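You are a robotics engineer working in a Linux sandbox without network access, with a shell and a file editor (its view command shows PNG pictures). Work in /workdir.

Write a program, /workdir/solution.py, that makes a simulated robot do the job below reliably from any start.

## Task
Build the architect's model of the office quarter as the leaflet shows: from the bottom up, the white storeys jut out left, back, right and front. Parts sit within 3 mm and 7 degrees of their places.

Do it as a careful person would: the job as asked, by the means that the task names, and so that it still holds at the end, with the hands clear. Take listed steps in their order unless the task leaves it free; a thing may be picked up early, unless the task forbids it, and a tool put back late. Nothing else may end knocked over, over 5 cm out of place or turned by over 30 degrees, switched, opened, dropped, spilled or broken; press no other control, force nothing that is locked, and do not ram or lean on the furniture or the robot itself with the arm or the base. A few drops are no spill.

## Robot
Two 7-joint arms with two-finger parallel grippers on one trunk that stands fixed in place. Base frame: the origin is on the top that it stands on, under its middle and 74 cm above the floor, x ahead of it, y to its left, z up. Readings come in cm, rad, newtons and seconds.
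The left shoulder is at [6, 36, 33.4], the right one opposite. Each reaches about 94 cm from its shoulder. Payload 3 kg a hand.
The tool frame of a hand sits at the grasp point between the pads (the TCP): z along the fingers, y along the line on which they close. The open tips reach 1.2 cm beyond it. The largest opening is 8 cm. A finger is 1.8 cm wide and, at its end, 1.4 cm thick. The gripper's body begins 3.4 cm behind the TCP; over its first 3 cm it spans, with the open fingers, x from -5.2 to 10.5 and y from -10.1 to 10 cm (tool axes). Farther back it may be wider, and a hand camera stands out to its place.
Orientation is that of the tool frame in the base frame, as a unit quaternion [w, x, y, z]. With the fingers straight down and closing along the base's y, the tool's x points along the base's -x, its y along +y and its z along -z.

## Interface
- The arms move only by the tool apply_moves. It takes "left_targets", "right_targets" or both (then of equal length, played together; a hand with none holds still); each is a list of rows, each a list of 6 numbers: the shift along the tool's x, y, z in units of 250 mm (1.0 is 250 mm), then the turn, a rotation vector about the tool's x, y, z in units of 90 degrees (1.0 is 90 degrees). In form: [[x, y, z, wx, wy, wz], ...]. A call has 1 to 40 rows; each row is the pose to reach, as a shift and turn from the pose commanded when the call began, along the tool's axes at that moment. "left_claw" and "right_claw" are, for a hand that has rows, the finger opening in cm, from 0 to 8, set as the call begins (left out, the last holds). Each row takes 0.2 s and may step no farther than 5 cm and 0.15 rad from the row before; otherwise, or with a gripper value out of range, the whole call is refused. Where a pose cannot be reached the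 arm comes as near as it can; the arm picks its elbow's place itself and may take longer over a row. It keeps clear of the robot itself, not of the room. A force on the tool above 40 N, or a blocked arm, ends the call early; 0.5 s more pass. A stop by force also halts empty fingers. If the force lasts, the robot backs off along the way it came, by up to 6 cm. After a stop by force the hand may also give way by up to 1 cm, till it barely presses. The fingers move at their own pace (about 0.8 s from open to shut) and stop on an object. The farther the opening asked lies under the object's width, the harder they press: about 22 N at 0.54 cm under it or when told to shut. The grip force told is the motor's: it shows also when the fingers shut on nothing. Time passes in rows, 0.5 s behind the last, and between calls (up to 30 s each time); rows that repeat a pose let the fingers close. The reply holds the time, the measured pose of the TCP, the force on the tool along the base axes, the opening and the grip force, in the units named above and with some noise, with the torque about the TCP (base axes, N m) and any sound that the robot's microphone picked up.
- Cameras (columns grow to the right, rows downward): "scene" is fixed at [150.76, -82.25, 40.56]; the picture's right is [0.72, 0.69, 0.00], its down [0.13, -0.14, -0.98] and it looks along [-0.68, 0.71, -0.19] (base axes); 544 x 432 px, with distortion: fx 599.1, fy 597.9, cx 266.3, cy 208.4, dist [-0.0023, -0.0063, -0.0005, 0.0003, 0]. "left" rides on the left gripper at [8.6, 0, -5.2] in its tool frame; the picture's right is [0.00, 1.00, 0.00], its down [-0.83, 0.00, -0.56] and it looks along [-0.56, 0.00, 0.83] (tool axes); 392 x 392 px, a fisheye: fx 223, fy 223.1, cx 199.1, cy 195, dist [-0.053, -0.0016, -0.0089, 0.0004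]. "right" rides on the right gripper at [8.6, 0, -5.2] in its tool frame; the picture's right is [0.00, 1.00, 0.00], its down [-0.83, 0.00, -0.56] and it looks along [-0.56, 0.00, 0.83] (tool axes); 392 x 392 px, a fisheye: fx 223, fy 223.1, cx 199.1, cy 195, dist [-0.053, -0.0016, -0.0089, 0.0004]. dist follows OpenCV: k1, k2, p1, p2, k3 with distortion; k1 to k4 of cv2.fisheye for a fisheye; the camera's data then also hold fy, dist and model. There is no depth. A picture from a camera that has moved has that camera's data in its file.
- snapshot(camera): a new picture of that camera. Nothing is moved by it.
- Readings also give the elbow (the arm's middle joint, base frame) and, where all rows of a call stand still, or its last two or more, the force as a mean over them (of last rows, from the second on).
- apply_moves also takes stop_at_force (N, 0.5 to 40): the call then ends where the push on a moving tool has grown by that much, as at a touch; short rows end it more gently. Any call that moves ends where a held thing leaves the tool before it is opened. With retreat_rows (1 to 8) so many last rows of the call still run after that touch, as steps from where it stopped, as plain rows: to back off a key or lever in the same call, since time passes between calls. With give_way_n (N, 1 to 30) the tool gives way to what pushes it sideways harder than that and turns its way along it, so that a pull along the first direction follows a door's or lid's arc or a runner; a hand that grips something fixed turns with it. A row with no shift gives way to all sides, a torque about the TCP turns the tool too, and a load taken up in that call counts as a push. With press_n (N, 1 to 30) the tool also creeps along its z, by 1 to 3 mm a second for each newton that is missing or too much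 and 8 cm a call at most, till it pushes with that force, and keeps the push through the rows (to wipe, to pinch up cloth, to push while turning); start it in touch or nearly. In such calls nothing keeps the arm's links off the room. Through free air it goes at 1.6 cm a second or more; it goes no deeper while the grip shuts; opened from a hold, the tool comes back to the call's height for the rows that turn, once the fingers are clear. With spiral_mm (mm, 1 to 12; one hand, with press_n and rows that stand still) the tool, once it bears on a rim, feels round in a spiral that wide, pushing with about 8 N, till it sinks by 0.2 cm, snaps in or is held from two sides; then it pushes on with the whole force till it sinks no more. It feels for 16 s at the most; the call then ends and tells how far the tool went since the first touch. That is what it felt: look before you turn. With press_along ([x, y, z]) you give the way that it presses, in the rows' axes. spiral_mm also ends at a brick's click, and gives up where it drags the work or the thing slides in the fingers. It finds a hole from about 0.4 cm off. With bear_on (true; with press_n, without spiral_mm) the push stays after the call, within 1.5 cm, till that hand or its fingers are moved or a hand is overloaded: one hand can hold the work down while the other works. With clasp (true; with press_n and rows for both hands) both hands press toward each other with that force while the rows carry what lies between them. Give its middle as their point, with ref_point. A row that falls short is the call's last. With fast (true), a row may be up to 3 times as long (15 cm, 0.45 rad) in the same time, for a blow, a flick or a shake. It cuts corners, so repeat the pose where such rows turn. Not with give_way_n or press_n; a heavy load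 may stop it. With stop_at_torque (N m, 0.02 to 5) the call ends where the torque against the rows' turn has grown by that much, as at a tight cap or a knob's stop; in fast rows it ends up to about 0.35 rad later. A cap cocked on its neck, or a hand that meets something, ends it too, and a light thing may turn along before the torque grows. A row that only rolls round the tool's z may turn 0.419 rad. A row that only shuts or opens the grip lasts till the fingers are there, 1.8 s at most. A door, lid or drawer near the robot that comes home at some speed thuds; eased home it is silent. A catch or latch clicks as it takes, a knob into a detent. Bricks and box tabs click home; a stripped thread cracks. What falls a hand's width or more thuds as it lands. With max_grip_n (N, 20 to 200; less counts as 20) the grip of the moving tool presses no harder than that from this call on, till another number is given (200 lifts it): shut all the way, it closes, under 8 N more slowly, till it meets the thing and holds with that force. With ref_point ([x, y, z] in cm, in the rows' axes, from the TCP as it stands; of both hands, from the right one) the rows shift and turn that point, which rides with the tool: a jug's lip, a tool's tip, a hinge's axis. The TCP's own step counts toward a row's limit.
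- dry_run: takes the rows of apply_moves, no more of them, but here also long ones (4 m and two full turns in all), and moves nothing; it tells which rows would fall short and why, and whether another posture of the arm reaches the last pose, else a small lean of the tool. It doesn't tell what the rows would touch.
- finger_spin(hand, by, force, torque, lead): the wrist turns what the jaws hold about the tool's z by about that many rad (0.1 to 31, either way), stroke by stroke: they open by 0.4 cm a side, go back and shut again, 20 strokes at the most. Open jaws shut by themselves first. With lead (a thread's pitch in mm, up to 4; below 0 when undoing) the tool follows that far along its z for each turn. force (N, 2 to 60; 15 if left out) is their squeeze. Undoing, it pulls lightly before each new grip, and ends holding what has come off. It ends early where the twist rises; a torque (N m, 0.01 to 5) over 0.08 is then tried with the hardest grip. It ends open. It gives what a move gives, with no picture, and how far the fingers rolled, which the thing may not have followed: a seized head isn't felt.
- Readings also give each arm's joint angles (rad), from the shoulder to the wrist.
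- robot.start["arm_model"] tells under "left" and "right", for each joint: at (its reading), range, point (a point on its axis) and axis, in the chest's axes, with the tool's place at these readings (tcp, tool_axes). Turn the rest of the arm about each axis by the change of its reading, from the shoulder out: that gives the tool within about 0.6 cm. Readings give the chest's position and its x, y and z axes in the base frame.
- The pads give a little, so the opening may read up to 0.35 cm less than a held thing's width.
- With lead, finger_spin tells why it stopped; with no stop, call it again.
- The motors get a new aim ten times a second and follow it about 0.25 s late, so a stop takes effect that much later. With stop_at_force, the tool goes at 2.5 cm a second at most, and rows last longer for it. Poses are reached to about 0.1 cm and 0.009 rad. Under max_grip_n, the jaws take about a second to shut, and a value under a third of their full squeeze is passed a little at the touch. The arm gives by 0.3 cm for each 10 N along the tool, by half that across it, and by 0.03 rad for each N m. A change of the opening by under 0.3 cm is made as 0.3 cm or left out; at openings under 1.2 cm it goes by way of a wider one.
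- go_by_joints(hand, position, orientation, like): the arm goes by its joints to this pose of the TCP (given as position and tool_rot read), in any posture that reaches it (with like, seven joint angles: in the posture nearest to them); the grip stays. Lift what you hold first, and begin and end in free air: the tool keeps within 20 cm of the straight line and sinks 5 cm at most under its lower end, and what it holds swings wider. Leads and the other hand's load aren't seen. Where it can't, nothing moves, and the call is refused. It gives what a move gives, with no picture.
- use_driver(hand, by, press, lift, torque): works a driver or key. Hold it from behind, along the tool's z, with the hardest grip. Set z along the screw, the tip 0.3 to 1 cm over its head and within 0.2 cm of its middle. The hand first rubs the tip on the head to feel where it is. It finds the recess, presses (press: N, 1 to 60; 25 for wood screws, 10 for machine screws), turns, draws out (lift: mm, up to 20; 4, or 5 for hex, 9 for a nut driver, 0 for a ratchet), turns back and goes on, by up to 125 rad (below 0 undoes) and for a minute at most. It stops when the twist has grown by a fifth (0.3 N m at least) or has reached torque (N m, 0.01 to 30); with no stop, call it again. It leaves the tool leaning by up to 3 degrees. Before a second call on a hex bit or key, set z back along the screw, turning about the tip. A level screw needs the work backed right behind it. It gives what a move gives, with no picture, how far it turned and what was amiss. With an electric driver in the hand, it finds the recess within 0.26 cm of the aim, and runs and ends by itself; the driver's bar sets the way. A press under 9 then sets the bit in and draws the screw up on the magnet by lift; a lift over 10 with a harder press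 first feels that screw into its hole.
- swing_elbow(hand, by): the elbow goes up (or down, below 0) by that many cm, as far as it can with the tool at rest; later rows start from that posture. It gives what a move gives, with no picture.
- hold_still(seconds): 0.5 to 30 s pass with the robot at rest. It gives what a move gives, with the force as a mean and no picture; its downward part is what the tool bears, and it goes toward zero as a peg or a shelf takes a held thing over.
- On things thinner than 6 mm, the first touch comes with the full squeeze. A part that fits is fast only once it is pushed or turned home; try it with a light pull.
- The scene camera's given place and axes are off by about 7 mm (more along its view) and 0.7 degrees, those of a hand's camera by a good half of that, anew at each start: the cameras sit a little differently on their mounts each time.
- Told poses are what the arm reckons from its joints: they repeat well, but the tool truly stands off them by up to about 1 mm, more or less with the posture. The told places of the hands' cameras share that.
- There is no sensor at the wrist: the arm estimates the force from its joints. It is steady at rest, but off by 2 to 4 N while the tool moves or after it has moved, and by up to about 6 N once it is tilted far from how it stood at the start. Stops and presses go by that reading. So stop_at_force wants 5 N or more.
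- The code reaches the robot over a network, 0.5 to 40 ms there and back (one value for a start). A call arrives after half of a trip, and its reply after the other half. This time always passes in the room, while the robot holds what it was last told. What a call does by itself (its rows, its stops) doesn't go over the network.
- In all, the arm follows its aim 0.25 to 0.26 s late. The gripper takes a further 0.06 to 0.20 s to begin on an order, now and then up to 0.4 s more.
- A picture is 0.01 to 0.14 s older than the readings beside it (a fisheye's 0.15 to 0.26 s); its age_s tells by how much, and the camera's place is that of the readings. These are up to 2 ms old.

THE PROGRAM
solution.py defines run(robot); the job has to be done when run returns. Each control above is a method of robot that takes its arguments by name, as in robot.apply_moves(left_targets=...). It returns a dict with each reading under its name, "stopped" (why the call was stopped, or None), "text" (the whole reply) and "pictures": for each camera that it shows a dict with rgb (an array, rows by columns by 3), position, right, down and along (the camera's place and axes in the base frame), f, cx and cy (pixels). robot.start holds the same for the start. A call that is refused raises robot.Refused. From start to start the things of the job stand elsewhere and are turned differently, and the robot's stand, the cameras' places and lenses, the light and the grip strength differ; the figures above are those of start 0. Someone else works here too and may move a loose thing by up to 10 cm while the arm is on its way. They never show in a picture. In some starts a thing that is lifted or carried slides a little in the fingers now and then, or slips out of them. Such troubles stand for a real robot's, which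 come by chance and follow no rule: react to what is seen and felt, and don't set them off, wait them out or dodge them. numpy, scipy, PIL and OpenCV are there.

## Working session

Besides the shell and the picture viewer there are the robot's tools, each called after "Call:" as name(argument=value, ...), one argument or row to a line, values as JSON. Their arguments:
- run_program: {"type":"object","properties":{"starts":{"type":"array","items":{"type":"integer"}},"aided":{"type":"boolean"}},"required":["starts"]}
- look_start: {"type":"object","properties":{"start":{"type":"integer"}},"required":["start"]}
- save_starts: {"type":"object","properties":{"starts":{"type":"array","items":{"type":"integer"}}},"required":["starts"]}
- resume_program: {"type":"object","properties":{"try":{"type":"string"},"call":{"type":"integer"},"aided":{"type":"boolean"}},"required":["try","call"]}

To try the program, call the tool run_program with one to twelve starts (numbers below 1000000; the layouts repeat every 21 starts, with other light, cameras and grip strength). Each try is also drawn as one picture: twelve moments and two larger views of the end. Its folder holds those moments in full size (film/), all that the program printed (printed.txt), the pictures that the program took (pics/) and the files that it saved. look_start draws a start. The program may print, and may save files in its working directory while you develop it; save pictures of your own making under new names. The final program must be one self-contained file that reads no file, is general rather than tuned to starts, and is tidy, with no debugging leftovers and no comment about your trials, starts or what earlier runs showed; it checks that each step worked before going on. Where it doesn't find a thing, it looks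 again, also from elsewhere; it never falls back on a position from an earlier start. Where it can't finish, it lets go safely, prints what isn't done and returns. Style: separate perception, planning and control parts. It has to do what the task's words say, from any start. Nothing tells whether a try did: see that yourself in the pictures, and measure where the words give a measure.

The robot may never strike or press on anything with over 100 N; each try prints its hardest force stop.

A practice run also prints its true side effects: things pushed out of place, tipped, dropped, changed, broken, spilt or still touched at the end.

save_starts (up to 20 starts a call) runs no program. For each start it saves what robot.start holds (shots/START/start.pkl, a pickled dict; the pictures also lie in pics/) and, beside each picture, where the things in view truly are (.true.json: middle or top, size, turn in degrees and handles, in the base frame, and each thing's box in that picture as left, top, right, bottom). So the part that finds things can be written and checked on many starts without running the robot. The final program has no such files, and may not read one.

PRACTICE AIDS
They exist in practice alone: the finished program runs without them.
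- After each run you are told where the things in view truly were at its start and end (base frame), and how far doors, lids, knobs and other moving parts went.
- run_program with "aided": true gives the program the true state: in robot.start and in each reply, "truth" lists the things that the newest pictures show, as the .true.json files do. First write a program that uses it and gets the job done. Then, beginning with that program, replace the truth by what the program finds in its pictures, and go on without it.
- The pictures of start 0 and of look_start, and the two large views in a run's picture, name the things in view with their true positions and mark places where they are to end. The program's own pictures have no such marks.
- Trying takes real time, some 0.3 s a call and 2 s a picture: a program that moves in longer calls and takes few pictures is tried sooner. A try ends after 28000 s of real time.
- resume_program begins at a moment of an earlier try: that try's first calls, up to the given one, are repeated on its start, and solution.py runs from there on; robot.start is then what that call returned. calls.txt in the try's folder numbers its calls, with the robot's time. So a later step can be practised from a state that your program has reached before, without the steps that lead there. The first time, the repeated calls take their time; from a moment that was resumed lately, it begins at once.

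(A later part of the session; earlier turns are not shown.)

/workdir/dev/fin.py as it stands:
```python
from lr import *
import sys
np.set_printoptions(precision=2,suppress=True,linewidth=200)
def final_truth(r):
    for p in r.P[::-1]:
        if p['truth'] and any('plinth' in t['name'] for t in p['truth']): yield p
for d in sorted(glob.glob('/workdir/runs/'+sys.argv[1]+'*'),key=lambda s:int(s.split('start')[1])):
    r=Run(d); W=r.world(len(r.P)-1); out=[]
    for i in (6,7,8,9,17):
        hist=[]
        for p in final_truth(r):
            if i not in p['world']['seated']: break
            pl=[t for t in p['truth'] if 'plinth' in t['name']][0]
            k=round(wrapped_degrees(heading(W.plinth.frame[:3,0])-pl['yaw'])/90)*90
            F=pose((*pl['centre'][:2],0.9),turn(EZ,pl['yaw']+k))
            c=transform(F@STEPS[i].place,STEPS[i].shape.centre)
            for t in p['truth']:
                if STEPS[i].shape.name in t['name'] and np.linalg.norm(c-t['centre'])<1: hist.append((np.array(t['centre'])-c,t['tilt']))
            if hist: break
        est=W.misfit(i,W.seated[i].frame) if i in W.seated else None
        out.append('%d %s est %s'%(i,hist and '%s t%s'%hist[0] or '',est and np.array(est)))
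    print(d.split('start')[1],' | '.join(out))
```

```bash
cd /workdir; sed -n 200,325p src/6_job.py; cat src/5_control.py
```

```text
        return Load(thing, grasp, grasp)

    def check_room(self, obstacles, thing, stance):
        tool = thing.frame @ stance.grasp.hold
        if min(obstacles.gap(hand_body(stance.opening), backed(tool, distance)) for distance in (0, 1, 2, 4)) < -0.3:
            raise Trouble(f"there is no room for the hand at the {thing.shape.name}")

    def check_lying(self, thing, stance, views):
        gone = self.world.track_loose(views, thing)
        if gone:
            raise Moved(f"the {gone[0].shape.name} is not where it was", gone[0].centre)
        marked = turned_by_marks(thing.shape, thing.frame, views, self.world.solids(thing))
        if not np.allclose(marked, thing.frame):
            thing.move_to(marked)
            raise Moved(f"the {thing.shape.name} lies the other way round")
        self.check_room(self.planner.obstacles([thing]), thing, stance)

    def check_offered(self, thing, stance, views):
        giver = self.planner.other(stance.arm)
        hand = giver.load.grasp.hand.placed(giver.tool)
        result = fit(thing.shape, thing.frame, views, hand.solids, belief(0.15, 2), expected=giver.load_frame)
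        if result.score > DOUBTFUL:
            thing.move_to(result.frame)
        self.check_room(hand, thing, stance)

    def pick(self, thing, stance):
        arm = stance.arm
        thing.move_to(stance.frame)
        self.go(arm, backed(stance.frame @ stance.grasp.hold, STAND_OFF), stance.opening)
        try:
            arm.load = self.take(thing, stance, self.check_lying)
        except Missed:
            self.world.forget(thing)
            raise
        self.world.loose.remove(thing)
        self.driver.travel(arm, leg(arm.commanded, raised(arm.commanded, 3.5), stride=1.2))

    def measure_load(self, arm, view, height_known=False):
        """Refits how the load sits in the fingers."""
        as_taken = arm.tool @ inverse(arm.load.first_grasp.hold)
        result = measure_held(arm.load.thing.shape, arm.load_frame, view, self.world.solids(), as_taken, height_known)
        arm.hold_at(result.frame if result.score > DOUBTFUL / 2 else arm.load_frame)

    def hand_over(self, give, take):
        giver, taker, thing = give.arm, take.arm, give.arm.load.thing
        self.go(giver, give.frame @ giver.load.grasp.hold)
        self.measure_load(giver, self.driver.picture(giver))
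        giver.hold_at(thing.frame @ inverse(give.frame) @ take.frame)
        giver.load = giver.load._replace(first_grasp=giver.load.grasp)
        self.go(taker, backed(thing.frame @ take.grasp.hold, STAND_OFF), take.opening, alone=False)
        taker.load = self.take(thing, take, self.check_offered)
        self.driver.release(giver, give.opening)
        self.withdraw(giver)

    def leave_loose(self, arm, opening):
        thing = arm.load.thing
        thing.move_to(arm.load_frame)
        thing.moves += 1
        self.driver.relieve(arm)
        self.driver.release(arm, opening)
        self.world.loose.append(thing)
        self.withdraw(arm)

    def put_down(self, stance):
        """Leaves the load at a free spot."""
        arm, thing = stance.arm, stance.arm.load.thing
        self.go(arm, raised(stance.frame, 3) @ arm.load.grasp.hold)
        self.measure_load(arm, self.driver.picture(arm))
        self.driver.glide(arm, raised(stance.frame, 2.5) @ arm.load.grasp.hold)
        self.driver.feel(arm, raised(stance.frame, -0.3) @ arm.load.grasp.hold, 0.3)
        self.leave_loose(arm, stance.opening)
        if self.world.track_loose([self.driver.picture(arm)], thing):
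            raise Moved(f"the {thing.shape.name} did not stay where it was put", thing.centre)

    def empty_hands(self):
        """Sets down whatever a hand holds; where no free spot can be reached, it is lowered where it is."""
        for arm in self.arms:
            if arm.load:
                thing = arm.load.thing
                plan = self.planner.plan_set_down(thing, arm.holding) or self.planner.plan_set_down(thing, arm.holding, least=-0.6)
                if plan:
                    with self.trying(plan.drop):
                        self.put_down(plan.drop)
                    continue
                self.driver.feel(arm, raised(arm.tool, -arm.load_frame[2, 3]), 0.5)
                self.leave_loose(arm, arm.opening + 1.0)
                raise Trouble(f"the {thing.shape.name} had to be left where it was", thing.centre)

    def recover(self, trouble):
        """Empties the hands and looks where things went wrong."""
        spots = [trouble.spot]
        for _ in range(4):
            try:
                self.empty_hands()
                while spots:
                    spot = spots.pop()
                    if spot is not None:
                        self.look_again(spot)
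                return
            except Trouble as further:
                print(f"While recovering: {further}.")
                spots.append(further.spot)


class Builder(Handler):
    """Builds the model step by step, checking each."""

    def __init__(self, robot):
        super().__init__(robot)
        self.tries, self.searches = Counter(), Counter()

    def come_down(self, arm, goal):
        """Brings a load to a tool pose close by, and stays off anything that it touches sooner than thought."""
        tools = self.planner.route(arm, goal)
        if tools is None:
            raise NoWay(f"the {arm.side} hand has no clear way down")
        if self.driver.play(arm, tools + [goal] * 2, stop_at_force=TOUCH_FORCE):
            self.driver.relieve(arm, HOVER)

    def sight_seat(self, arm, index, height_known):
        """Measures the load, the plinth and the carrier in one picture. False if the plinth has been moved."""
        world, view = self.world, self.driver.picture(arm)
        self.measure_load(arm, view, height_known)
        hiding = arm.load.thing.body.solids
        if not world.track_plinth([view], hiding):
            self.park(arm)
# ======================================================================================
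# Control
# ======================================================================================

TOUCH_FORCE, PRESS_FORCE = 8.0, 20.0
SQUEEZE = 1.0
GIVE_PER_NEWTON = 0.03


class Trouble(Exception):
    """Something did not go as planned. The spot, if there is one, is where to look again."""

    def __init__(self, text, spot=None):
        super().__init__(text)
        self.spot = spot


class Moved(Trouble):
    """A thing is not where it was."""


class Missed(Trouble):
    """A hand did not get hold of a part."""


class NoWay(Trouble):
    """A hand has no clear way to its goal."""


class Driver:
    """Moves the arms and keeps their readings."""

    def __init__(self, robot):
        self.robot = robot
        start = robot.start
        chest = pose(start["chest position"], np.array(start["chest axes"]).T)
        self.arms = [Arm(side, start["arm_model"][side], chest) for side in ("left", "right")]
        self.read(start)
        for arm in self.arms:
            arm.commanded = arm.tool

    def read(self, reply):
        for arm in self.arms:
            rotation = Rotation.from_quat(np.roll(reply[f"{arm.side}_tool_rot"], -1)).as_matrix()
            arm.tool, arm.joints = pose(reply[f"{arm.side}_position"], rotation), np.array(reply[f"{arm.side}_joint angles"])
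            arm.opening, arm.squeeze = reply[f"{arm.side}_opening"], reply[f"{arm.side}_grasp_force"]
            arm.bearing = reply[f"{arm.side}_ft_force"][2]

    def picture(self, arm):
        return View(self.robot.snapshot(camera=arm.side)["pictures"][arm.side], arm.camera, arm.tool, arm.opening)

    @staticmethod
    def grips(arm, width):
        return arm.squeeze > 5 and max(width - 0.6, 0.08) < arm.opening < width + 0.4

    def check_loads(self):
        for arm in self.arms:
            if arm.load and not self.grips(arm, arm.load.grasp.width):
                name, spot, arm.load = arm.load.thing.shape.name, arm.load_frame[:3, 3], None
                raise Trouble(f"the {name} slipped out of the fingers", spot)

    def command(self, name, **arguments):
        """Makes a call and takes in its readings. Returns why it was stopped, or None."""
        try:
            reply = getattr(self.robot, name)(**arguments)
        except self.robot.Refused as refusal:
            raise Trouble(f"a move was refused: {refusal}") from refusal
        self.read(reply)
        return reply["stopped"]

    def play(self, arm, tools, opening=None, **options):
        """Runs through tool poses, in as few calls as may be. Returns why it was stopped, or None.

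        Rows count from the pose last commanded, which is reckoned from both the rows and the readings.
        """
        if opening is not None:
            options[f"{arm.side}_claw"] = float(np.clip(opening, 0, 8))
        while tools:
            steps = inverse(arm.commanded) @ np.array(tools[:40])
            spins = Rotation.from_matrix(steps[:, :3, :3]).as_rotvec()
            count = np.argmax(np.r_[np.linalg.norm(spins, axis=1) > 2.6, True])
            rows = np.c_[steps[:, :3, 3] / 25, spins / (np.pi / 2)][:count].round(7)
            stopped = self.command("apply_moves", **{f"{arm.side}_targets": rows.tolist()}, **options)
            short = twist_between(arm.tool, tools[count - 1])
            arm.commanded = arm.tool if stopped else twisted(arm.tool, 0.65 * short, arm.tool[:3, 3])
            if not stopped and (np.linalg.norm(short[:3]) > 0.8 or np.linalg.norm(short[3:]) > 0.05):
                stopped, arm.commanded = "the arm fell short", tools[count - 1] if arm.bearing > TOUCH_FORCE else arm.tool
            self.check_loads()
            if stopped:
                return stopped
            tools = tools[count:]
        return None

    def travel(self, arm, tools, opening=None):
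        """Follows tool poses through free air and comes to rest."""
        stopped = self.play(arm, tools + (tools[-1:] or [arm.tool]) * 2, opening)
        if stopped:
            raise Trouble(f"the {arm.side} arm did not get through: {stopped}", arm.tool[:3, 3])

    @staticmethod
    def line(start, goal, stride):
        twist = twist_between(start, goal)
        count = int(np.ceil(max(np.linalg.norm(twist[:3]) / stride, np.linalg.norm(twist[3:]) / 0.05, 1)))
        return [twisted(start, twist * (row + 1) / count, start[:3, 3]) for row in range(count)]

    def glide(self, arm, goal, stride=1.0):
        """Goes straight and slowly to a tool pose, where nothing is expected in the way."""
        self.travel(arm, self.line(arm.commanded, goal, stride))

    def feel(self, arm, goal, stride, force=TOUCH_FORCE):
        """Goes straight towards a tool pose. Tells whether a touch ended that."""
        return bool(self.play(arm, self.line(arm.commanded, goal, stride) + [goal] * 2, stop_at_force=force))

    def feel_round(self, arm, force):
        """Presses straight down and feels round in a spiral for a hole."""
        self.play(arm, [arm.commanded] * 2, press_n=force, spiral_mm=4, press_along=(-EZ @ arm.tool[:3, :3]).tolist())

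    def relieve(self, arm, lift=0.0):
        """Raises the hand till it no longer bears on its load, and by a lift more."""
        rise = np.clip(GIVE_PER_NEWTON * arm.bearing, 0, 0.8) + lift
        if rise > 0.1:
            goal = raised(arm.commanded, rise)
            self.play(arm, self.line(arm.commanded, goal, 0.2) + [goal] * 2)
            arm.commanded = arm.tool

    def raise_elbow(self, arm):
        """Takes up the posture with the elbow on top, at the same tool pose."""
        orientation = np.roll(Rotation.from_matrix(arm.tool[:3, :3]).as_quat(), 1)
        with contextlib.suppress(Trouble):
            self.command("go_by_joints", hand=arm.side, position=arm.tool[:3, 3].tolist(), orientation=orientation.tolist(),
                         like=arm.postures(arm.tool[None])[0][0].tolist())
        arm.commanded = arm.tool
        self.check_loads()

    def set_opening(self, arm, opening):
        self.play(arm, [arm.commanded] * 2, opening)

    def close_on(self, arm, width):
        """Closes the fingers on a thing of a width. Tells whether they hold it."""
        self.set_opening(arm, width - SQUEEZE)
        if not self.grips(arm, width):
            self.command("hold_still", seconds=1.0)
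        return self.grips(arm, width)

    def release(self, arm, opening):
        arm.load = None
        self.set_opening(arm, opening)
        if arm.opening < opening - 0.3:
            self.command("hold_still", seconds=1.0)
```

Call:
run_program(
  starts=[86,89,91,92,99,100,87,93,84,95],
  aided=true,
)

```text
start 86: the program ran to its end; ended at 1485 s after 667 calls; force stops 0; side effects: none; picture: runs/019_start86/film.png
truly, at the start (base frame, cm): site plinth middle [48.7, 13.2, 2.2], turned 91.0 degrees; lobby block middle [65.4, -6.5, 2.4], turned 96.0 degrees; jutting storey middle [65.8, -17.7, 2.5], turned 91.0 degrees; jutting storey middle [57.8, -17.9, 2.5], turned -89.0 degrees; jutting storey middle [57.1, -6.5, 2.5], turned 91.0 degrees; jutting storey middle [49.5, -18.0, 2.5], turned 94.0 degrees; roof garden middle [48.8, -6.8, 2.1], turned 83.0 degrees; tower top middle [40.2, -9.1, 2.1], turned 62.0 degrees; spire middle [60.8, 15.9, 3.7], turned -178.0 degrees; wing floor middle [69.0, 50.8, 2.1], turned 84.0 degrees; wing floor middle [56.4, 43.9, 2.3], turned 87.0 degrees; solar roof middle [48.1, 43.7, 1.7], turned 96.0 degrees; round hall middle [68.1, 34.1, 2.4], turned -91.0 degrees; dome middle [54.3, 30.3, 2.4], turned -38.0 degrees; footbridge middle [38.8, 40.2, 2.6], turned 128.0 degrees; model tree middle [62.2, 2.8, 2.3], turned -77.0 degrees
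truly, at the end (base frame, cm): site plinth middle [48.7, 13.2, 2.2], turned 91.0 degrees; lobby block middle [45.3, 7.2, 4.2], turned -179.0 degrees; jutting storey middle [46.7, 7.3, 13.6], turned 1.0 degrees; jutting storey middle [45.4, 5.9, 6.5], turned -89.0 degrees; jutting storey middle [44.1, 7.2, 8.9], turned -179.0 degrees; jutting storey middle [45.4, 8.6, 11.3], turned 91.0 degrees; roof garden middle [45.4, 7.2, 15.6], turned 1.0 degrees; tower top middle [45.4, 7.2, 17.3], turned 91.0 degrees; spire middle [45.5, 7.2, 20.4], turned 161.0 degrees; wing floor middle [42.6, 19.9, 6.1], turned -89.0 degrees; wing floor middle [42.6, 19.9, 4.1], turned -89.0 degrees; solar roof middle [42.6, 19.9, 7.5], turned -89.0 degrees; round hall middle [54.1, 21.1, 4.2], turned -68.0 degrees; dome middle [54.1, 21.1, 6.4], turned -101.0 degrees; footbridge middle [53.7, 13.3, 3.3], turned 91.0 degrees; model tree middle [56.2, 7.5, 4.1], turned 31.0 degrees
upper wing floor: the wing floor slipped out of the fingers.
upper wing floor: the wing floor slipped out of the fingers.
upper wing floor: the wing floor slipped out of the fingers.
storey jutting back: the storey slipped out of the fingers.
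The model is built.
4923 s, 667 calls, 193 pictures

start 89: the program ran to its end; ended at 1214 s after 581 calls; force stops 0; side effects: none; picture: runs/019_start89/film.png
truly, at the start (base frame, cm): site plinth middle [48.4, 12.1, 2.2], turned 89.0 degrees; lobby block middle [69.8, 4.7, 2.1], turned 94.0 degrees; jutting storey middle [64.9, -17.0, 2.5], turned -81.0 degrees; jutting storey middle [56.3, -19.1, 2.5], turned 118.0 degrees; jutting storey middle [56.2, -7.9, 2.5], turned 89.0 degrees; jutting storey middle [48.3, -19.1, 2.5], turned 92.0 degrees; roof garden middle [47.9, -7.9, 2.1], turned 81.0 degrees; tower top middle [41.0, -20.0, 2.1], turned -90.0 degrees; spire middle [69.6, 22.1, 2.8], turned -43.0 degrees; wing floor middle [65.2, 42.4, 2.3], turned 92.0 degrees; wing floor middle [57.5, 50.1, 2.1], turned 78.0 degrees; solar roof middle [48.7, 42.6, 1.7], turned 94.0 degrees; round hall middle [67.2, 28.2, 2.4], turned -103.0 degrees; dome middle [50.3, 33.7, 2.4], turned 9.0 degrees; footbridge middle [40.3, 35.0, 2.6], turned 50.0 degrees; model tree middle [67.4, -1.9, 2.0], turned 102.0 degrees
truly, at the end (base frame, cm): site plinth middle [48.4, 12.1, 2.2], turned 89.0 degrees; lobby block middle [44.8, 6.2, 4.2], turned -1.0 degrees; jutting storey middle [44.8, 5.0, 6.5], turned -91.0 degrees; jutting storey middle [44.9, 7.5, 11.3], turned 89.0 degrees; jutting storey middle [43.6, 6.3, 8.9], turned 179.0 degrees; jutting storey middle [46.2, 6.2, 13.6], turned -1.0 degrees; roof garden middle [44.9, 6.2, 15.6], turned -1.0 degrees; tower top middle [44.9, 6.2, 17.3], turned 0.0 degrees; spire middle [44.9, 6.2, 20.4], turned -68.0 degrees; wing floor middle [42.5, 19.0, 4.1], turned 90.0 degrees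; wing floor middle [42.5, 19.0, 6.1], turned -91.0 degrees; solar roof middle [42.6, 19.0, 7.5], turned -91.0 degrees; round hall middle [54.0, 19.8, 4.2], turned -48.0 degrees; dome middle [54.0, 19.8, 6.4], turned -5.0 degrees; footbridge middle [53.4, 12.1, 3.3], turned -91.0 degrees; model tree middle [51.7, 2.1, 4.1], turned -94.0 degrees
The model is built.
4137 s, 581 calls, 169 pictures

start 91: the program ran to its end; ended at 1126 s after 532 calls; force stops 0; side effects: none; picture: runs/019_start91/film.png
truly, at the start (base frame, cm): site plinth middle [49.0, 12.8, 2.2], turned 90.0 degrees; lobby block middle [65.3, -7.2, 2.4], turned 95.0 degrees; jutting storey middle [65.5, -18.4, 2.5], turned 90.0 degrees; jutting storey middle [57.5, -18.5, 2.5], turned -90.0 degrees; jutting storey middle [57.0, -7.1, 2.5], turned 90.0 degrees; jutting storey middle [48.9, -22.2, 2.5], turned -124.0 degrees; roof garden middle [47.6, -12.7, 2.1], turned 133.0 degrees; tower top middle [33.7, -14.7, 1.2], turned 12.0 degrees; spire middle [71.9, 7.3, 0.6], turned -103.0 degrees; wing floor middle [65.5, 43.3, 2.3], turned 93.0 degrees; wing floor middle [57.3, 43.3, 2.3], turned 86.0 degrees; solar roof middle [48.0, 49.7, 1.7], turned -117.0 degrees; round hall middle [70.5, 25.5, 2.1], turned 120.0 degrees; dome middle [70.6, 12.7, 2.1], turned 174.0 degrees; footbridge middle [39.6, 35.7, 2.6], turned -18.0 degrees; model tree middle [68.0, 17.3, 2.3], turned 132.0 degrees
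truly, at the end (base frame, cm): site plinth middle [49.0, 12.8, 2.2], turned 90.0 degrees; lobby block middle [45.6, 6.8, 4.2], turned 180.0 degrees; jutting storey middle [45.6, 8.1, 11.3], turned 90.0 degrees; jutting storey middle [46.8, 6.8, 13.6], turned 0.0 degrees; jutting storey middle [44.3, 6.8, 8.9], turned 180.0 degrees; jutting storey middle [45.6, 5.6, 6.5], turned -90.0 degrees; roof garden middle [45.5, 6.8, 15.6], turned -180.0 degrees; tower top middle [45.5, 6.8, 17.3], turned 0.0 degrees; spire middle [45.5, 6.8, 20.4], turned 30.0 degrees; wing floor middle [43.1, 19.6, 6.1], turned 90.0 degrees; wing floor middle [43.1, 19.6, 4.1], turned -90.0 degrees; solar roof middle [43.1, 19.6, 7.5], turned 90.0 degrees; round hall middle [54.6, 20.6, 4.2], turned 107.0 degrees; dome middle [54.6, 20.5, 6.4], turned -170.0 degrees; footbridge middle [54.0, 12.8, 3.3], turned -90.0 degrees; model tree middle [56.4, 7.0, 4.1], turned 59.0 degrees
spire: the spire is not where it was.
The model is built.
3996 s, 532 calls, 150 pictures

start 92: the program ran to its end; ended at 1198 s after 584 calls; force stops 0; side effects: none; picture: runs/019_start92/film.png
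truly, at the start (base frame, cm): site plinth middle [44.1, 18.5, 2.2], turned 91.0 degrees; lobby block middle [64.5, 3.9, 2.4], turned 168.0 degrees; jutting storey middle [61.1, -12.4, 2.5], turned 91.0 degrees; jutting storey middle [53.1, -12.7, 2.5], turned -89.0 degrees; jutting storey middle [52.5, -1.3, 2.5], turned 91.0 degrees; jutting storey middle [43.7, -15.2, 2.5], turned -10.0 degrees; roof garden middle [44.2, -1.5, 2.1], turned 83.0 degrees; tower top middle [35.0, -16.7, 2.1], turned 73.0 degrees; spire middle [60.6, 48.6, 3.7], turned 169.0 degrees; wing floor middle [58.3, 55.4, 2.3], turned -93.0 degrees; wing floor middle [51.9, 49.1, 2.3], turned 87.0 degrees; solar roof middle [43.6, 49.0, 1.7], turned 96.0 degrees; round hall middle [60.3, 43.1, 2.4], turned 33.0 degrees; dome middle [47.9, 38.0, 2.4], turned -2.0 degrees; footbridge middle [29.3, 37.0, 1.0], turned 89.0 degrees; model tree middle [57.0, 12.5, 2.1], turned 173.0 degrees
truly, at the end (base frame, cm): site plinth middle [44.6, 18.0, 2.2], turned 92.0 degrees; lobby block middle [41.4, 11.9, 4.2], turned -88.0 degrees; jutting storey middle [41.4, 13.3, 11.3], turned 92.0 degrees; jutting storey middle [41.4, 10.7, 6.5], turned -88.0 degrees; jutting storey middle [40.1, 11.9, 8.9], turned -178.0 degrees; jutting storey middle [42.8, 12.0, 13.6], turned 2.0 degrees; roof garden middle [41.5, 11.9, 15.6], turned 92.0 degrees; tower top middle [41.5, 12.0, 17.3], turned 92.0 degrees; spire middle [41.5, 12.0, 20.4], turned 134.0 degrees; wing floor middle [38.5, 24.6, 6.1], turned -88.0 degrees; wing floor middle [38.5, 24.6, 4.1], turned 92.0 degrees; solar roof middle [38.5, 24.5, 7.5], turned -88.0 degrees; round hall middle [49.9, 26.0, 4.2], turned -24.0 degrees; dome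 middle [49.9, 26.0, 6.4], turned 6.0 degrees; footbridge middle [49.6, 18.2, 3.3], turned 92.0 degrees; model tree middle [52.2, 12.4, 4.1], turned -73.0 degrees
lower wing floor: the round hall is not where it was.
tree 2: it leans in its hole.
tree 3: the tree is not where it was.
tree 4: it leans in its hole.
The model is built.
4322 s, 584 calls, 166 pictures

start 99: the program ran to its end; ended at 963 s after 471 calls; force stops 0; side effects: none; picture: runs/019_start99/film.png
truly, at the start (base frame, cm): site plinth middle [51.4, 9.2, 2.2], turned -91.0 degrees; lobby block middle [67.4, -9.2, 2.4], turned 103.0 degrees; jutting storey middle [67.1, -20.2, 2.5], turned 93.0 degrees; jutting storey middle [59.1, -20.8, 2.5], turned -87.0 degrees; jutting storey middle [58.0, -9.4, 2.5], turned 93.0 degrees; jutting storey middle [50.9, -21.2, 2.5], turned 96.0 degrees; roof garden middle [49.7, -10.0, 2.1], turned 85.0 degrees; tower top middle [39.5, -16.9, 2.1], turned -18.0 degrees; spire middle [74.1, 21.7, 0.7], turned 92.0 degrees; wing floor middle [66.8, 41.8, 2.3], turned -47.0 degrees; wing floor middle [55.2, 40.9, 2.3], turned 89.0 degrees; solar roof middle [49.0, 43.9, 1.7], turned 92.0 degrees; round hall middle [66.9, 30.8, 2.4], turned -7.0 degrees; dome middle [51.5, 27.0, 2.4], turned -84.0 degrees; footbridge middle [41.4, 44.3, 2.6], turned 103.0 degrees; model tree middle [68.2, -2.5, 2.1], turned 166.0 degrees
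truly, at the end (base frame, cm): site plinth middle [51.4, 9.2, 2.2], turned -91.0 degrees; lobby block middle [55.0, 15.1, 4.2], turned 179.0 degrees; jutting storey middle [53.7, 15.2, 13.6], turned 179.0 degrees; jutting storey middle [55.0, 13.9, 11.3], turned -90.0 degrees; jutting storey middle [55.0, 16.4, 6.5], turned 89.0 degrees; jutting storey middle [56.3, 15.1, 8.9], turned -1.0 degrees; roof garden middle [55.0, 15.1, 15.6], turned 179.0 degrees; tower top middle [54.9, 15.1, 17.3], turned -1.0 degrees; spire middle [55.0, 15.0, 20.4], turned -72.0 degrees; wing floor middle [57.3, 2.3, 4.1], turned -91.0 degrees; wing floor middle [57.2, 2.3, 6.1], turned 89.0 degrees; solar roof middle [57.2, 2.3, 7.5], turned -91.0 degrees; round hall middle [45.8, 1.5, 4.2], turned -48.0 degrees; dome middle [45.9, 1.4, 6.4], turned -119.0 degrees; footbridge middle [46.4, 9.3, 3.3], turned -91.0 degrees; model tree middle [44.0, 15.1, 4.1], turned -151.0 degrees
upper wing floor: the tree is not where it was.
storey jutting back: the storey slipped out of the fingers.
The model is built.
3562 s, 471 calls, 136 pictures

start 100: the program ran to its end; ended at 1006 s after 492 calls; force stops 0; side effects: none; picture: runs/019_start100/film.png
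truly, at the start (base frame, cm): site plinth middle [48.3, 15.4, 2.2], turned 90.0 degrees; lobby block middle [69.4, 2.4, 2.2], turned -89.0 degrees; jutting storey middle [66.3, -14.7, 2.5], turned -23.0 degrees; jutting storey middle [56.8, -15.9, 2.5], turned -90.0 degrees; jutting storey middle [56.3, -4.5, 2.5], turned 90.0 degrees; jutting storey middle [48.5, -15.8, 2.5], turned 93.0 degrees; roof garden middle [48.0, -4.6, 2.1], turned 82.0 degrees; tower top middle [39.9, -22.3, 1.9], turned 114.0 degrees; spire middle [60.1, 13.2, 2.1], turned -107.0 degrees; wing floor middle [67.0, 49.9, 2.3], turned -14.0 degrees; wing floor middle [56.7, 45.9, 2.3], turned 86.0 degrees; solar roof middle [48.4, 45.9, 1.7], turned 95.0 degrees; round hall middle [64.4, 34.9, 2.4], turned 90.0 degrees; dome middle [49.6, 35.7, 2.4], turned -79.0 degrees; footbridge middle [42.7, 38.0, 2.6], turned 96.0 degrees; model tree middle [62.3, 4.1, 2.3], turned -134.0 degrees
truly, at the end (base frame, cm): site plinth middle [48.4, 15.4, 2.2], turned 90.0 degrees; lobby block middle [44.9, 9.4, 4.2], turned 0.0 degrees; jutting storey middle [44.9, 8.1, 6.5], turned -90.0 degrees; jutting storey middle [43.6, 9.5, 8.9], turned 180.0 degrees; jutting storey middle [44.9, 10.7, 11.3], turned 90.0 degrees; jutting storey middle [46.2, 9.4, 13.6], turned 0.0 degrees; roof garden middle [44.9, 9.4, 15.6], turned 90.0 degrees; tower top middle [45.0, 9.3, 17.3], turned 0.0 degrees; spire middle [45.0, 9.3, 20.4], turned -179.0 degrees; wing floor middle [42.4, 22.2, 6.1], turned -90.0 degrees; wing floor middle [42.4, 22.2, 4.1], turned -90.0 degrees; solar roof middle [42.4, 22.2, 7.5], turned -90.0 degrees; round hall middle [53.9, 23.1, 4.2], turned 68.0 degrees; dome middle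 [53.9, 23.1, 6.4], turned -95.0 degrees; footbridge middle [53.3, 15.4, 3.3], turned 90.0 degrees; model tree middle [55.7, 9.6, 4.1], turned -180.0 degrees
tree 2: it leans in its hole.
tree 3: the tree is not where it was.
The model is built.
3617 s, 492 calls, 141 pictures

start 87: the program ran to its end; ended at 1118 s after 550 calls; force stops 0; side effects: none; picture: runs/019_start87/film.png
truly, at the start (base frame, cm): site plinth middle [49.4, 12.7, 2.2], turned 90.0 degrees; lobby block middle [65.8, -7.2, 2.4], turned 95.0 degrees; jutting storey middle [66.0, -18.4, 2.5], turned 90.0 degrees; jutting storey middle [58.0, -18.5, 2.5], turned -90.0 degrees; jutting storey middle [57.5, -7.1, 2.5], turned 90.0 degrees; jutting storey middle [49.8, -18.5, 2.5], turned 93.0 degrees; roof garden middle [49.9, -5.3, 2.1], turned -17.0 degrees; tower top middle [39.7, -4.5, 2.1], turned -157.0 degrees; spire middle [68.4, 22.1, 3.7], turned 168.0 degrees; wing floor middle [60.1, 47.9, 2.3], turned -58.0 degrees; wing floor middle [52.9, 36.9, 2.3], turned 4.0 degrees; solar roof middle [49.6, 49.9, 1.6], turned -77.0 degrees; round hall middle [65.3, 32.3, 2.4], turned 90.0 degrees; dome middle [57.4, 29.8, 2.4], turned 102.0 degrees; footbridge middle [39.3, 41.6, 2.6], turned 98.0 degrees; model tree middle [64.6, -1.1, 2.0], turned 54.0 degrees
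truly, at the end (base frame, cm): site plinth middle [49.4, 12.7, 2.2], turned 90.0 degrees; lobby block middle [46.0, 6.7, 4.2], turned 0.0 degrees; jutting storey middle [45.9, 8.0, 11.3], turned 90.0 degrees; jutting storey middle [46.0, 5.5, 6.5], turned -90.0 degrees; jutting storey middle [47.3, 6.8, 13.6], turned 0.0 degrees; jutting storey middle [44.7, 6.8, 8.9], turned -180.0 degrees; roof garden middle [46.0, 6.7, 15.6], turned -89.0 degrees; tower top middle [46.0, 6.7, 17.3], turned 1.0 degrees; spire middle [46.0, 6.7, 20.4], turned 137.0 degrees; wing floor middle [43.4, 19.5, 6.1], turned -90.0 degrees; wing floor middle [43.4, 19.5, 4.1], turned -90.0 degrees; solar roof middle [43.4, 19.5, 7.5], turned 90.0 degrees; round hall middle [54.9, 20.5, 4.2], turned 90.0 degrees; dome middle [54.9, 20.6, 6.4], turned 133.0 degrees; footbridge middle [54.4, 12.7, 3.3], turned -90.0 degrees; model tree middle [56.8, 6.9, 4.1], turned 29.0 degrees
lower wing floor: the wing floor slipped out of the fingers.
lobby block: the lobby block slipped out of the fingers.
The model is built.
4128 s, 550 calls, 153 pictures

start 93: the program ran to its end; ended at 965 s after 478 calls; force stops 0; side effects: none; picture: runs/019_start93/film.png
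truly, at the start (base frame, cm): site plinth middle [49.2, 8.1, 2.2], turned 88.0 degrees; lobby block middle [67.6, -13.4, 2.4], turned 179.0 degrees; jutting storey middle [64.4, -23.8, 2.5], turned 88.0 degrees; jutting storey middle [56.5, -22.3, 2.5], turned 71.0 degrees; jutting storey middle [56.4, -12.2, 2.5], turned 88.0 degrees; jutting storey middle [48.2, -23.1, 2.5], turned 91.0 degrees; roof garden middle [48.1, -11.9, 2.1], turned 80.0 degrees; tower top middle [38.7, -11.3, 2.1], turned 150.0 degrees; spire middle [63.0, 5.7, 3.7], turned 40.0 degrees; wing floor middle [67.0, 41.8, 2.3], turned -63.0 degrees; wing floor middle [58.7, 38.2, 2.3], turned 84.0 degrees; solar roof middle [51.8, 38.5, 1.7], turned -89.0 degrees; round hall middle [66.0, 26.9, 2.4], turned 88.0 degrees; dome middle [58.5, 26.5, 2.4], turned -155.0 degrees; footbridge middle [40.7, 30.8, 2.6], turned -65.0 degrees; model tree middle [73.7, -0.9, 1.1], turned 90.0 degrees
truly, at the end (base frame, cm): site plinth middle [49.2, 8.1, 2.2], turned 88.0 degrees; lobby block middle [45.5, 2.2, 4.2], turned -92.0 degrees; jutting storey middle [45.5, 1.0, 6.5], turned -92.0 degrees; jutting storey middle [45.6, 3.6, 11.3], turned 88.0 degrees; jutting storey middle [44.3, 2.3, 8.9], turned 178.0 degrees; jutting storey middle [46.9, 2.3, 13.6], turned -2.0 degrees; roof garden middle [45.6, 2.3, 15.6], turned 88.0 degrees; tower top middle [45.6, 2.3, 17.3], turned -92.0 degrees; spire middle [45.6, 2.3, 20.4], turned 1.0 degrees; wing floor middle [43.6, 15.1, 4.1], turned -92.0 degrees; wing floor middle [43.5, 15.0, 6.1], turned -92.0 degrees; solar roof middle [43.5, 15.0, 7.5], turned -92.0 degrees; round hall middle [55.1, 15.6, 4.2], turned 66.0 degrees; dome middle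 [55.1, 15.6, 6.4], turned -174.0 degrees; footbridge middle [54.2, 7.8, 3.3], turned -92.0 degrees; model tree middle [52.2, -2.1, 4.1], turned -18.0 degrees
The model is built.
3615 s, 478 calls, 133 pictures

start 84: the program ran to its end; ended at 1058 s after 528 calls; force stops 0; side effects: none; picture: runs/019_start84/film.png
truly, at the start (base frame, cm): site plinth middle [49.0, 12.8, 2.2], turned 90.0 degrees; lobby block middle [65.9, -5.8, 2.4], turned 25.0 degrees; jutting storey middle [65.5, -18.4, 2.5], turned 90.0 degrees; jutting storey middle [57.3, -16.1, 2.5], turned -7.0 degrees; jutting storey middle [57.0, -7.1, 2.5], turned 90.0 degrees; jutting storey middle [49.2, -18.4, 2.5], turned 93.0 degrees; roof garden middle [48.7, -7.2, 2.1], turned 82.0 degrees; tower top middle [36.8, -15.0, 1.9], turned -68.0 degrees; spire middle [69.9, 3.8, 2.8], turned -36.0 degrees; wing floor middle [67.2, 45.2, 2.3], turned -16.0 degrees; wing floor middle [57.0, 47.2, 2.3], turned 115.0 degrees; solar roof middle [49.0, 43.3, 1.7], turned 95.0 degrees; round hall middle [65.8, 33.5, 2.4], turned 160.0 degrees; dome middle [57.1, 30.5, 2.4], turned 161.0 degrees; footbridge middle [42.2, 39.7, 2.6], turned 76.0 degrees; model tree middle [55.5, -24.6, 2.5], turned -163.0 degrees
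truly, at the end (base frame, cm): site plinth middle [49.0, 12.6, 2.2], turned 90.0 degrees; lobby block middle [45.5, 6.6, 4.2], turned 90.0 degrees; jutting storey middle [45.6, 8.0, 11.3], turned 89.0 degrees; jutting storey middle [45.5, 5.4, 6.5], turned -90.0 degrees; jutting storey middle [44.3, 6.7, 8.9], turned 180.0 degrees; jutting storey middle [46.8, 6.7, 13.6], turned 0.0 degrees; roof garden middle [45.6, 6.6, 15.6], turned 0.0 degrees; tower top middle [45.6, 6.6, 17.3], turned -90.0 degrees; spire middle [45.6, 6.6, 20.4], turned -44.0 degrees; wing floor middle [43.1, 19.4, 6.1], turned -90.0 degrees; wing floor middle [43.1, 19.4, 4.1], turned 90.0 degrees; solar roof middle [43.2, 19.5, 7.5], turned -90.0 degrees; round hall middle [54.6, 20.4, 4.2], turned 138.0 degrees; dome middle [54.6, 20.4, 6.4], turned 137.0 degrees; footbridge middle [54.0, 12.6, 3.3], turned -90.0 degrees; model tree middle [48.6, 19.6, 4.1], turned -9.0 degrees
tree 2: it leans in its hole.
tower top: the left arm did not get through: stopped in row 21 (left hand): the arm was blocked (forearm on something outside); the commanded pose is now the measured one.
The model is built.
3740 s, 528 calls, 149 pictures

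start 95: the program ran to its end; ended at 1211 s after 589 calls; force stops 0; side effects: none; picture: runs/019_start95/film.png
truly, at the start (base frame, cm): site plinth middle [49.0, 12.8, 2.2], turned 90.0 degrees; lobby block middle [65.3, -7.2, 2.4], turned 95.0 degrees; jutting storey middle [65.5, -18.4, 2.5], turned 90.0 degrees; jutting storey middle [57.5, -18.5, 2.5], turned -90.0 degrees; jutting storey middle [57.0, -7.1, 2.5], turned 90.0 degrees; jutting storey middle [49.2, -18.4, 2.5], turned 93.0 degrees; roof garden middle [48.7, -7.2, 2.1], turned 82.0 degrees; tower top middle [37.0, -18.2, 2.0], turned 132.0 degrees; spire middle [70.2, 11.0, 2.8], turned -16.0 degrees; wing floor middle [69.9, 45.6, 2.2], turned 73.0 degrees; wing floor middle [57.3, 43.3, 2.3], turned 86.0 degrees; solar roof middle [47.6, 40.3, 1.7], turned -105.0 degrees; round hall middle [65.0, 32.3, 2.4], turned 90.0 degrees; dome middle [56.5, 32.3, 2.4], turned 90.0 degrees; footbridge middle [38.7, 38.7, 2.6], turned 85.0 degrees; model tree middle [62.4, 6.1, 2.0], turned -140.0 degrees
truly, at the end (base frame, cm): site plinth middle [49.0, 12.7, 2.2], turned 90.0 degrees; lobby block middle [45.6, 6.7, 4.2], turned 180.0 degrees; jutting storey middle [46.9, 6.7, 13.6], turned 0.0 degrees; jutting storey middle [45.6, 5.4, 6.5], turned -90.0 degrees; jutting storey middle [44.3, 6.7, 8.9], turned 180.0 degrees; jutting storey middle [45.6, 8.0, 11.3], turned 90.0 degrees; roof garden middle [45.7, 6.7, 15.6], turned 90.0 degrees; tower top middle [45.7, 6.8, 17.3], turned -90.0 degrees; spire middle [45.7, 6.7, 20.4], turned -22.0 degrees; wing floor middle [43.1, 19.6, 6.1], turned -90.0 degrees; wing floor middle [43.1, 19.5, 4.1], turned -90.0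 degrees; solar roof middle [43.1, 19.5, 7.5], turned 90.0 degrees; round hall middle [54.6, 20.5, 4.2], turned 37.0 degrees; dome middle [54.6, 20.5, 6.4], turned 90.0 degrees; footbridge middle [54.1, 12.7, 3.3], turned -90.0 degrees; model tree middle [56.4, 6.9, 4.1], turned 0.0 degrees
solar roof: the fingers did not close on the solar roof.
tree 1: it does not sit right.
The model is built.
4611 s, 589 calls, 159 pictures
```

View /workdir/runs/019_start99/film.png

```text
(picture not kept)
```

```bash
cd /workdir; cd dev; python3 fin.py 019_; cd ..; grep -n "stopped: .*blocked" -B14 -A14 runs/019_start84/log.txt | cut -c1-220
```

```text
84 6 [-0. -0. -0.] t0 est [0.08 0.48] | 7  est [0.06 1.38] | 8  est [0.08 0.97] | 9  est [0.04 1.27] | 17 [ 0.1 -0.  -0. ] t0 est [0.22 0.71]
86 6  est [0.07 0.67] | 7  est [0.04 0.76] | 8  est [0.07 1.06] | 9 [-0.   -0.03  0.  ] t0 est [0.02 0.59] | 17 [ 0.19  0.06 -0.  ] t0 est [0.1  0.75]
87 6  est [0.04 0.54] | 7  est [0.06 1.43] | 8  est [0.09 1.38] | 9 [ 0.  0. -0.] t0 est [0.1  1.14] | 17 [ 0.1 -0.  -0. ] t0 est [0.08 0.39]
89 6  est [0.07 0.78] | 7  est [0.09 0.92] | 8 [0.08 0.06 0.  ] t0 est [0.04 1.07] | 9  est [0.06 1.15] | 17 [ 0.1   0.04 -0.  ] t0 est [0.12 0.46]
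91 6  est [0.07 1.18] | 7  est [0.06 1.09] | 8  est [0.04 0.84] | 9 [ 0.  0. -0.] t0 est [0.04 0.87] | 17 [ 0. -0. -0.] t0 est [0.07 0.4 ]
92 6  est [0.04 0.51] | 7  est [0.05 1.18] | 8  est [0.07 1.24] | 9 [ 0.   -0.06  0.  ] t0 est [0.03 1.16] | 17 [ 0.19  0.12 -0.  ] t0 est [0.2  0.46]
93 6  est [0.1  0.78] | 7  est [0.04 1.43] | 8 [-0.05 -0.09  0.  ] t0 est [0.05 1.08] | 9  est [0.02 1.04] | 17 [ 0.11  0.07 -0.  ] t0 est [0.15 1.06]
95 6  est [0.05 1.17] | 7  est [0.11 0.4 ] | 8  est [0.02 1.05] | 9 [ 0.  0. -0.] t0 est [0.04 0.98] | 17 [ 0.2 -0.  -0. ] t0 est [0.08 0.52]
99 6  est [0.08 0.82] | 7  est [0.05 1.2 ] | 8  est [0.1  1.27] | 9 [-0.1  -0.03  0.  ] t0 est [0.1 0.8] | 17 [-0.   -0.14 -0.  ] t0 est [0.18 0.31]
100 6  est [0.04 0.91] | 7  est [0.05 1.34] | 8  est [0.08 1.16] | 9 [-0.1  0.  -0. ] t0 est [0.05 1.2 ] | 17 [ 0.1 -0.1 -0. ] t0 est [0.13 0.42]
502-[3286 c457 p128]   feel False left to go [ 0.    0.03 -0.03] F [-1.  -0.4  0. ] load [45.51  6.69 16.  ] lean 0.3 yaw 89.3
503-[3311 c458 p128]    stopped: stopped in row 13 (right hand): the force on the tool change ..  as was asked; the commanded pose now lies on the row's line, as far along as the tool got
504-[3311 c458 p128]   feel True left to go [-0.04 -0.07 -0.36] F [-0.5 -0.2  1.8] load [45.55  6.79 14.57] lean 0.2 yaw 89.3
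505-[3311 c458 p128]   lower 0.06 
506-[3311 c458 p128]   stands_home True [-0.04 -0.07 -0.06] 0.2
507-[3311 c458 p128]   relieved (0.0,) F 1.8
508-[3322 c461 p129]   plinth True 0.50 seen 150 [49.06 12.68  0.89] lean 0.0 yaw 89.4
509-[3322 c461 p129]   track roof garden score 0.58 (was 0.57) seen 59 moved [-0.01 -0.03  0.01  0.06 -0.13 -0.22] truth d [ 0.03  0.06 -0.05] tilt 0/0.1 dyaw 0.1
510-[3322 c461 p129]   confirm roof garden True [0.05 0.31]
511-[3322 c461 p129] ==== step 16 tower top
512-[3325 c461 p129] PLAN tower top cost 2.2 seats True 3.1s
513-      pick left c1.8 tcp [ 36.59 -14.93   2.22] lean 21 yaw -157 w3.4 o5.2 hold [0.   0.   1.53]
514-      drop left c0.4 tcp [45.5   6.72 17.62] lean 0 yaw -1 w3.4 o5.2 hold [0.   0.   1.53]
515-[3342 c463 p129]   elbow right [-0.16 -0.27 -0.02  2.45 -0.01  0.96 -1.75]
516:[3351 c464 p129]    stopped: stopped in row 21 (left hand): the arm was blocked (forearm  .. arm was blocked (forearm on something outside); the commanded pose is now the measured one
517-[3351 c464 p129] TROUBLE the left arm did not get through: stopped in row 21 (left hand): the arm was blocked (forearm on something outside); the commanded pose is now the measured one [ 34.03 -15.33  12.82]
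518-[3389 c472 p132]   elbow left [-0.32 -0.23  0.01  2.4   0.    0.97 -1.88]
519-[3397 c474 p133]   track tower top score 0.44 (was 0.47) seen 144 moved [ 0.05 -0.06 -0.    0.4  -0.16 -0.3 ] truth d [0.06 0.01 0.01] tilt 20/20.7 dyaw -0.2
520-[3397 c474 p133] ==== step 16 tower top
521-[3401 c474 p133] PLAN tower top cost 3.3 seats True 3.9s
522-      pick left c2.2 tcp [ 36.67 -14.92   2.63] lean 9 yaw 22 w3.4 o5.2 hold [-0.19  0.    1.91]
523-      drop left c1.0 tcp [45.69  6.72 18.  ] lean 15 yaw -1 w3.4 o5.2 hold [-0.19  0.    1.91]
524-[3425 c477 p134]   track tower top score 0.48 (was 0.47) seen 45 moved [-0.07  0.01  0.    0.04  0.12  0.03] truth d [-0.01  0.02  0.01] tilt 20/20.5 dyaw 2.5
525-[3437 c479 p134]   feel False left to go [ 0.02 -0.05  0.02] F [-1.7 -1.6  1.6] 
526-[3447 c480 p134]   closed True 3.39 38.7
527-[3480 c483 p135]   held tower top score 0.50 moved(tool) [ 0.02  0.02 -0.01] [0.21 0.07 0.1 ] truth d [-0.07 -0.02  0.03] tilt 1/0.3 dyaw 0.5
528-[3493 c485 p136]   held tower top score 0.50 moved(tool) [-0.    0.    0.01] [0.05 0.31 0.02] truth d [-0.03 -0.01  0.03] tilt 1/0.5 dyaw -0.5
529-[3493 c485 p136]   plinth True 0.45 seen 134 [49.04 12.67  0.89] lean 0.0 yaw 89.5
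530-[3493 c485 p136]   track roof garden score 0.52 (was 0.57) seen 36 moved [-0.01 -0.01  0.01 -0.03  0.15  0.08] truth d [ 0.01  0.03 -0.04] tilt 0/0.1 dyaw 0.3
```

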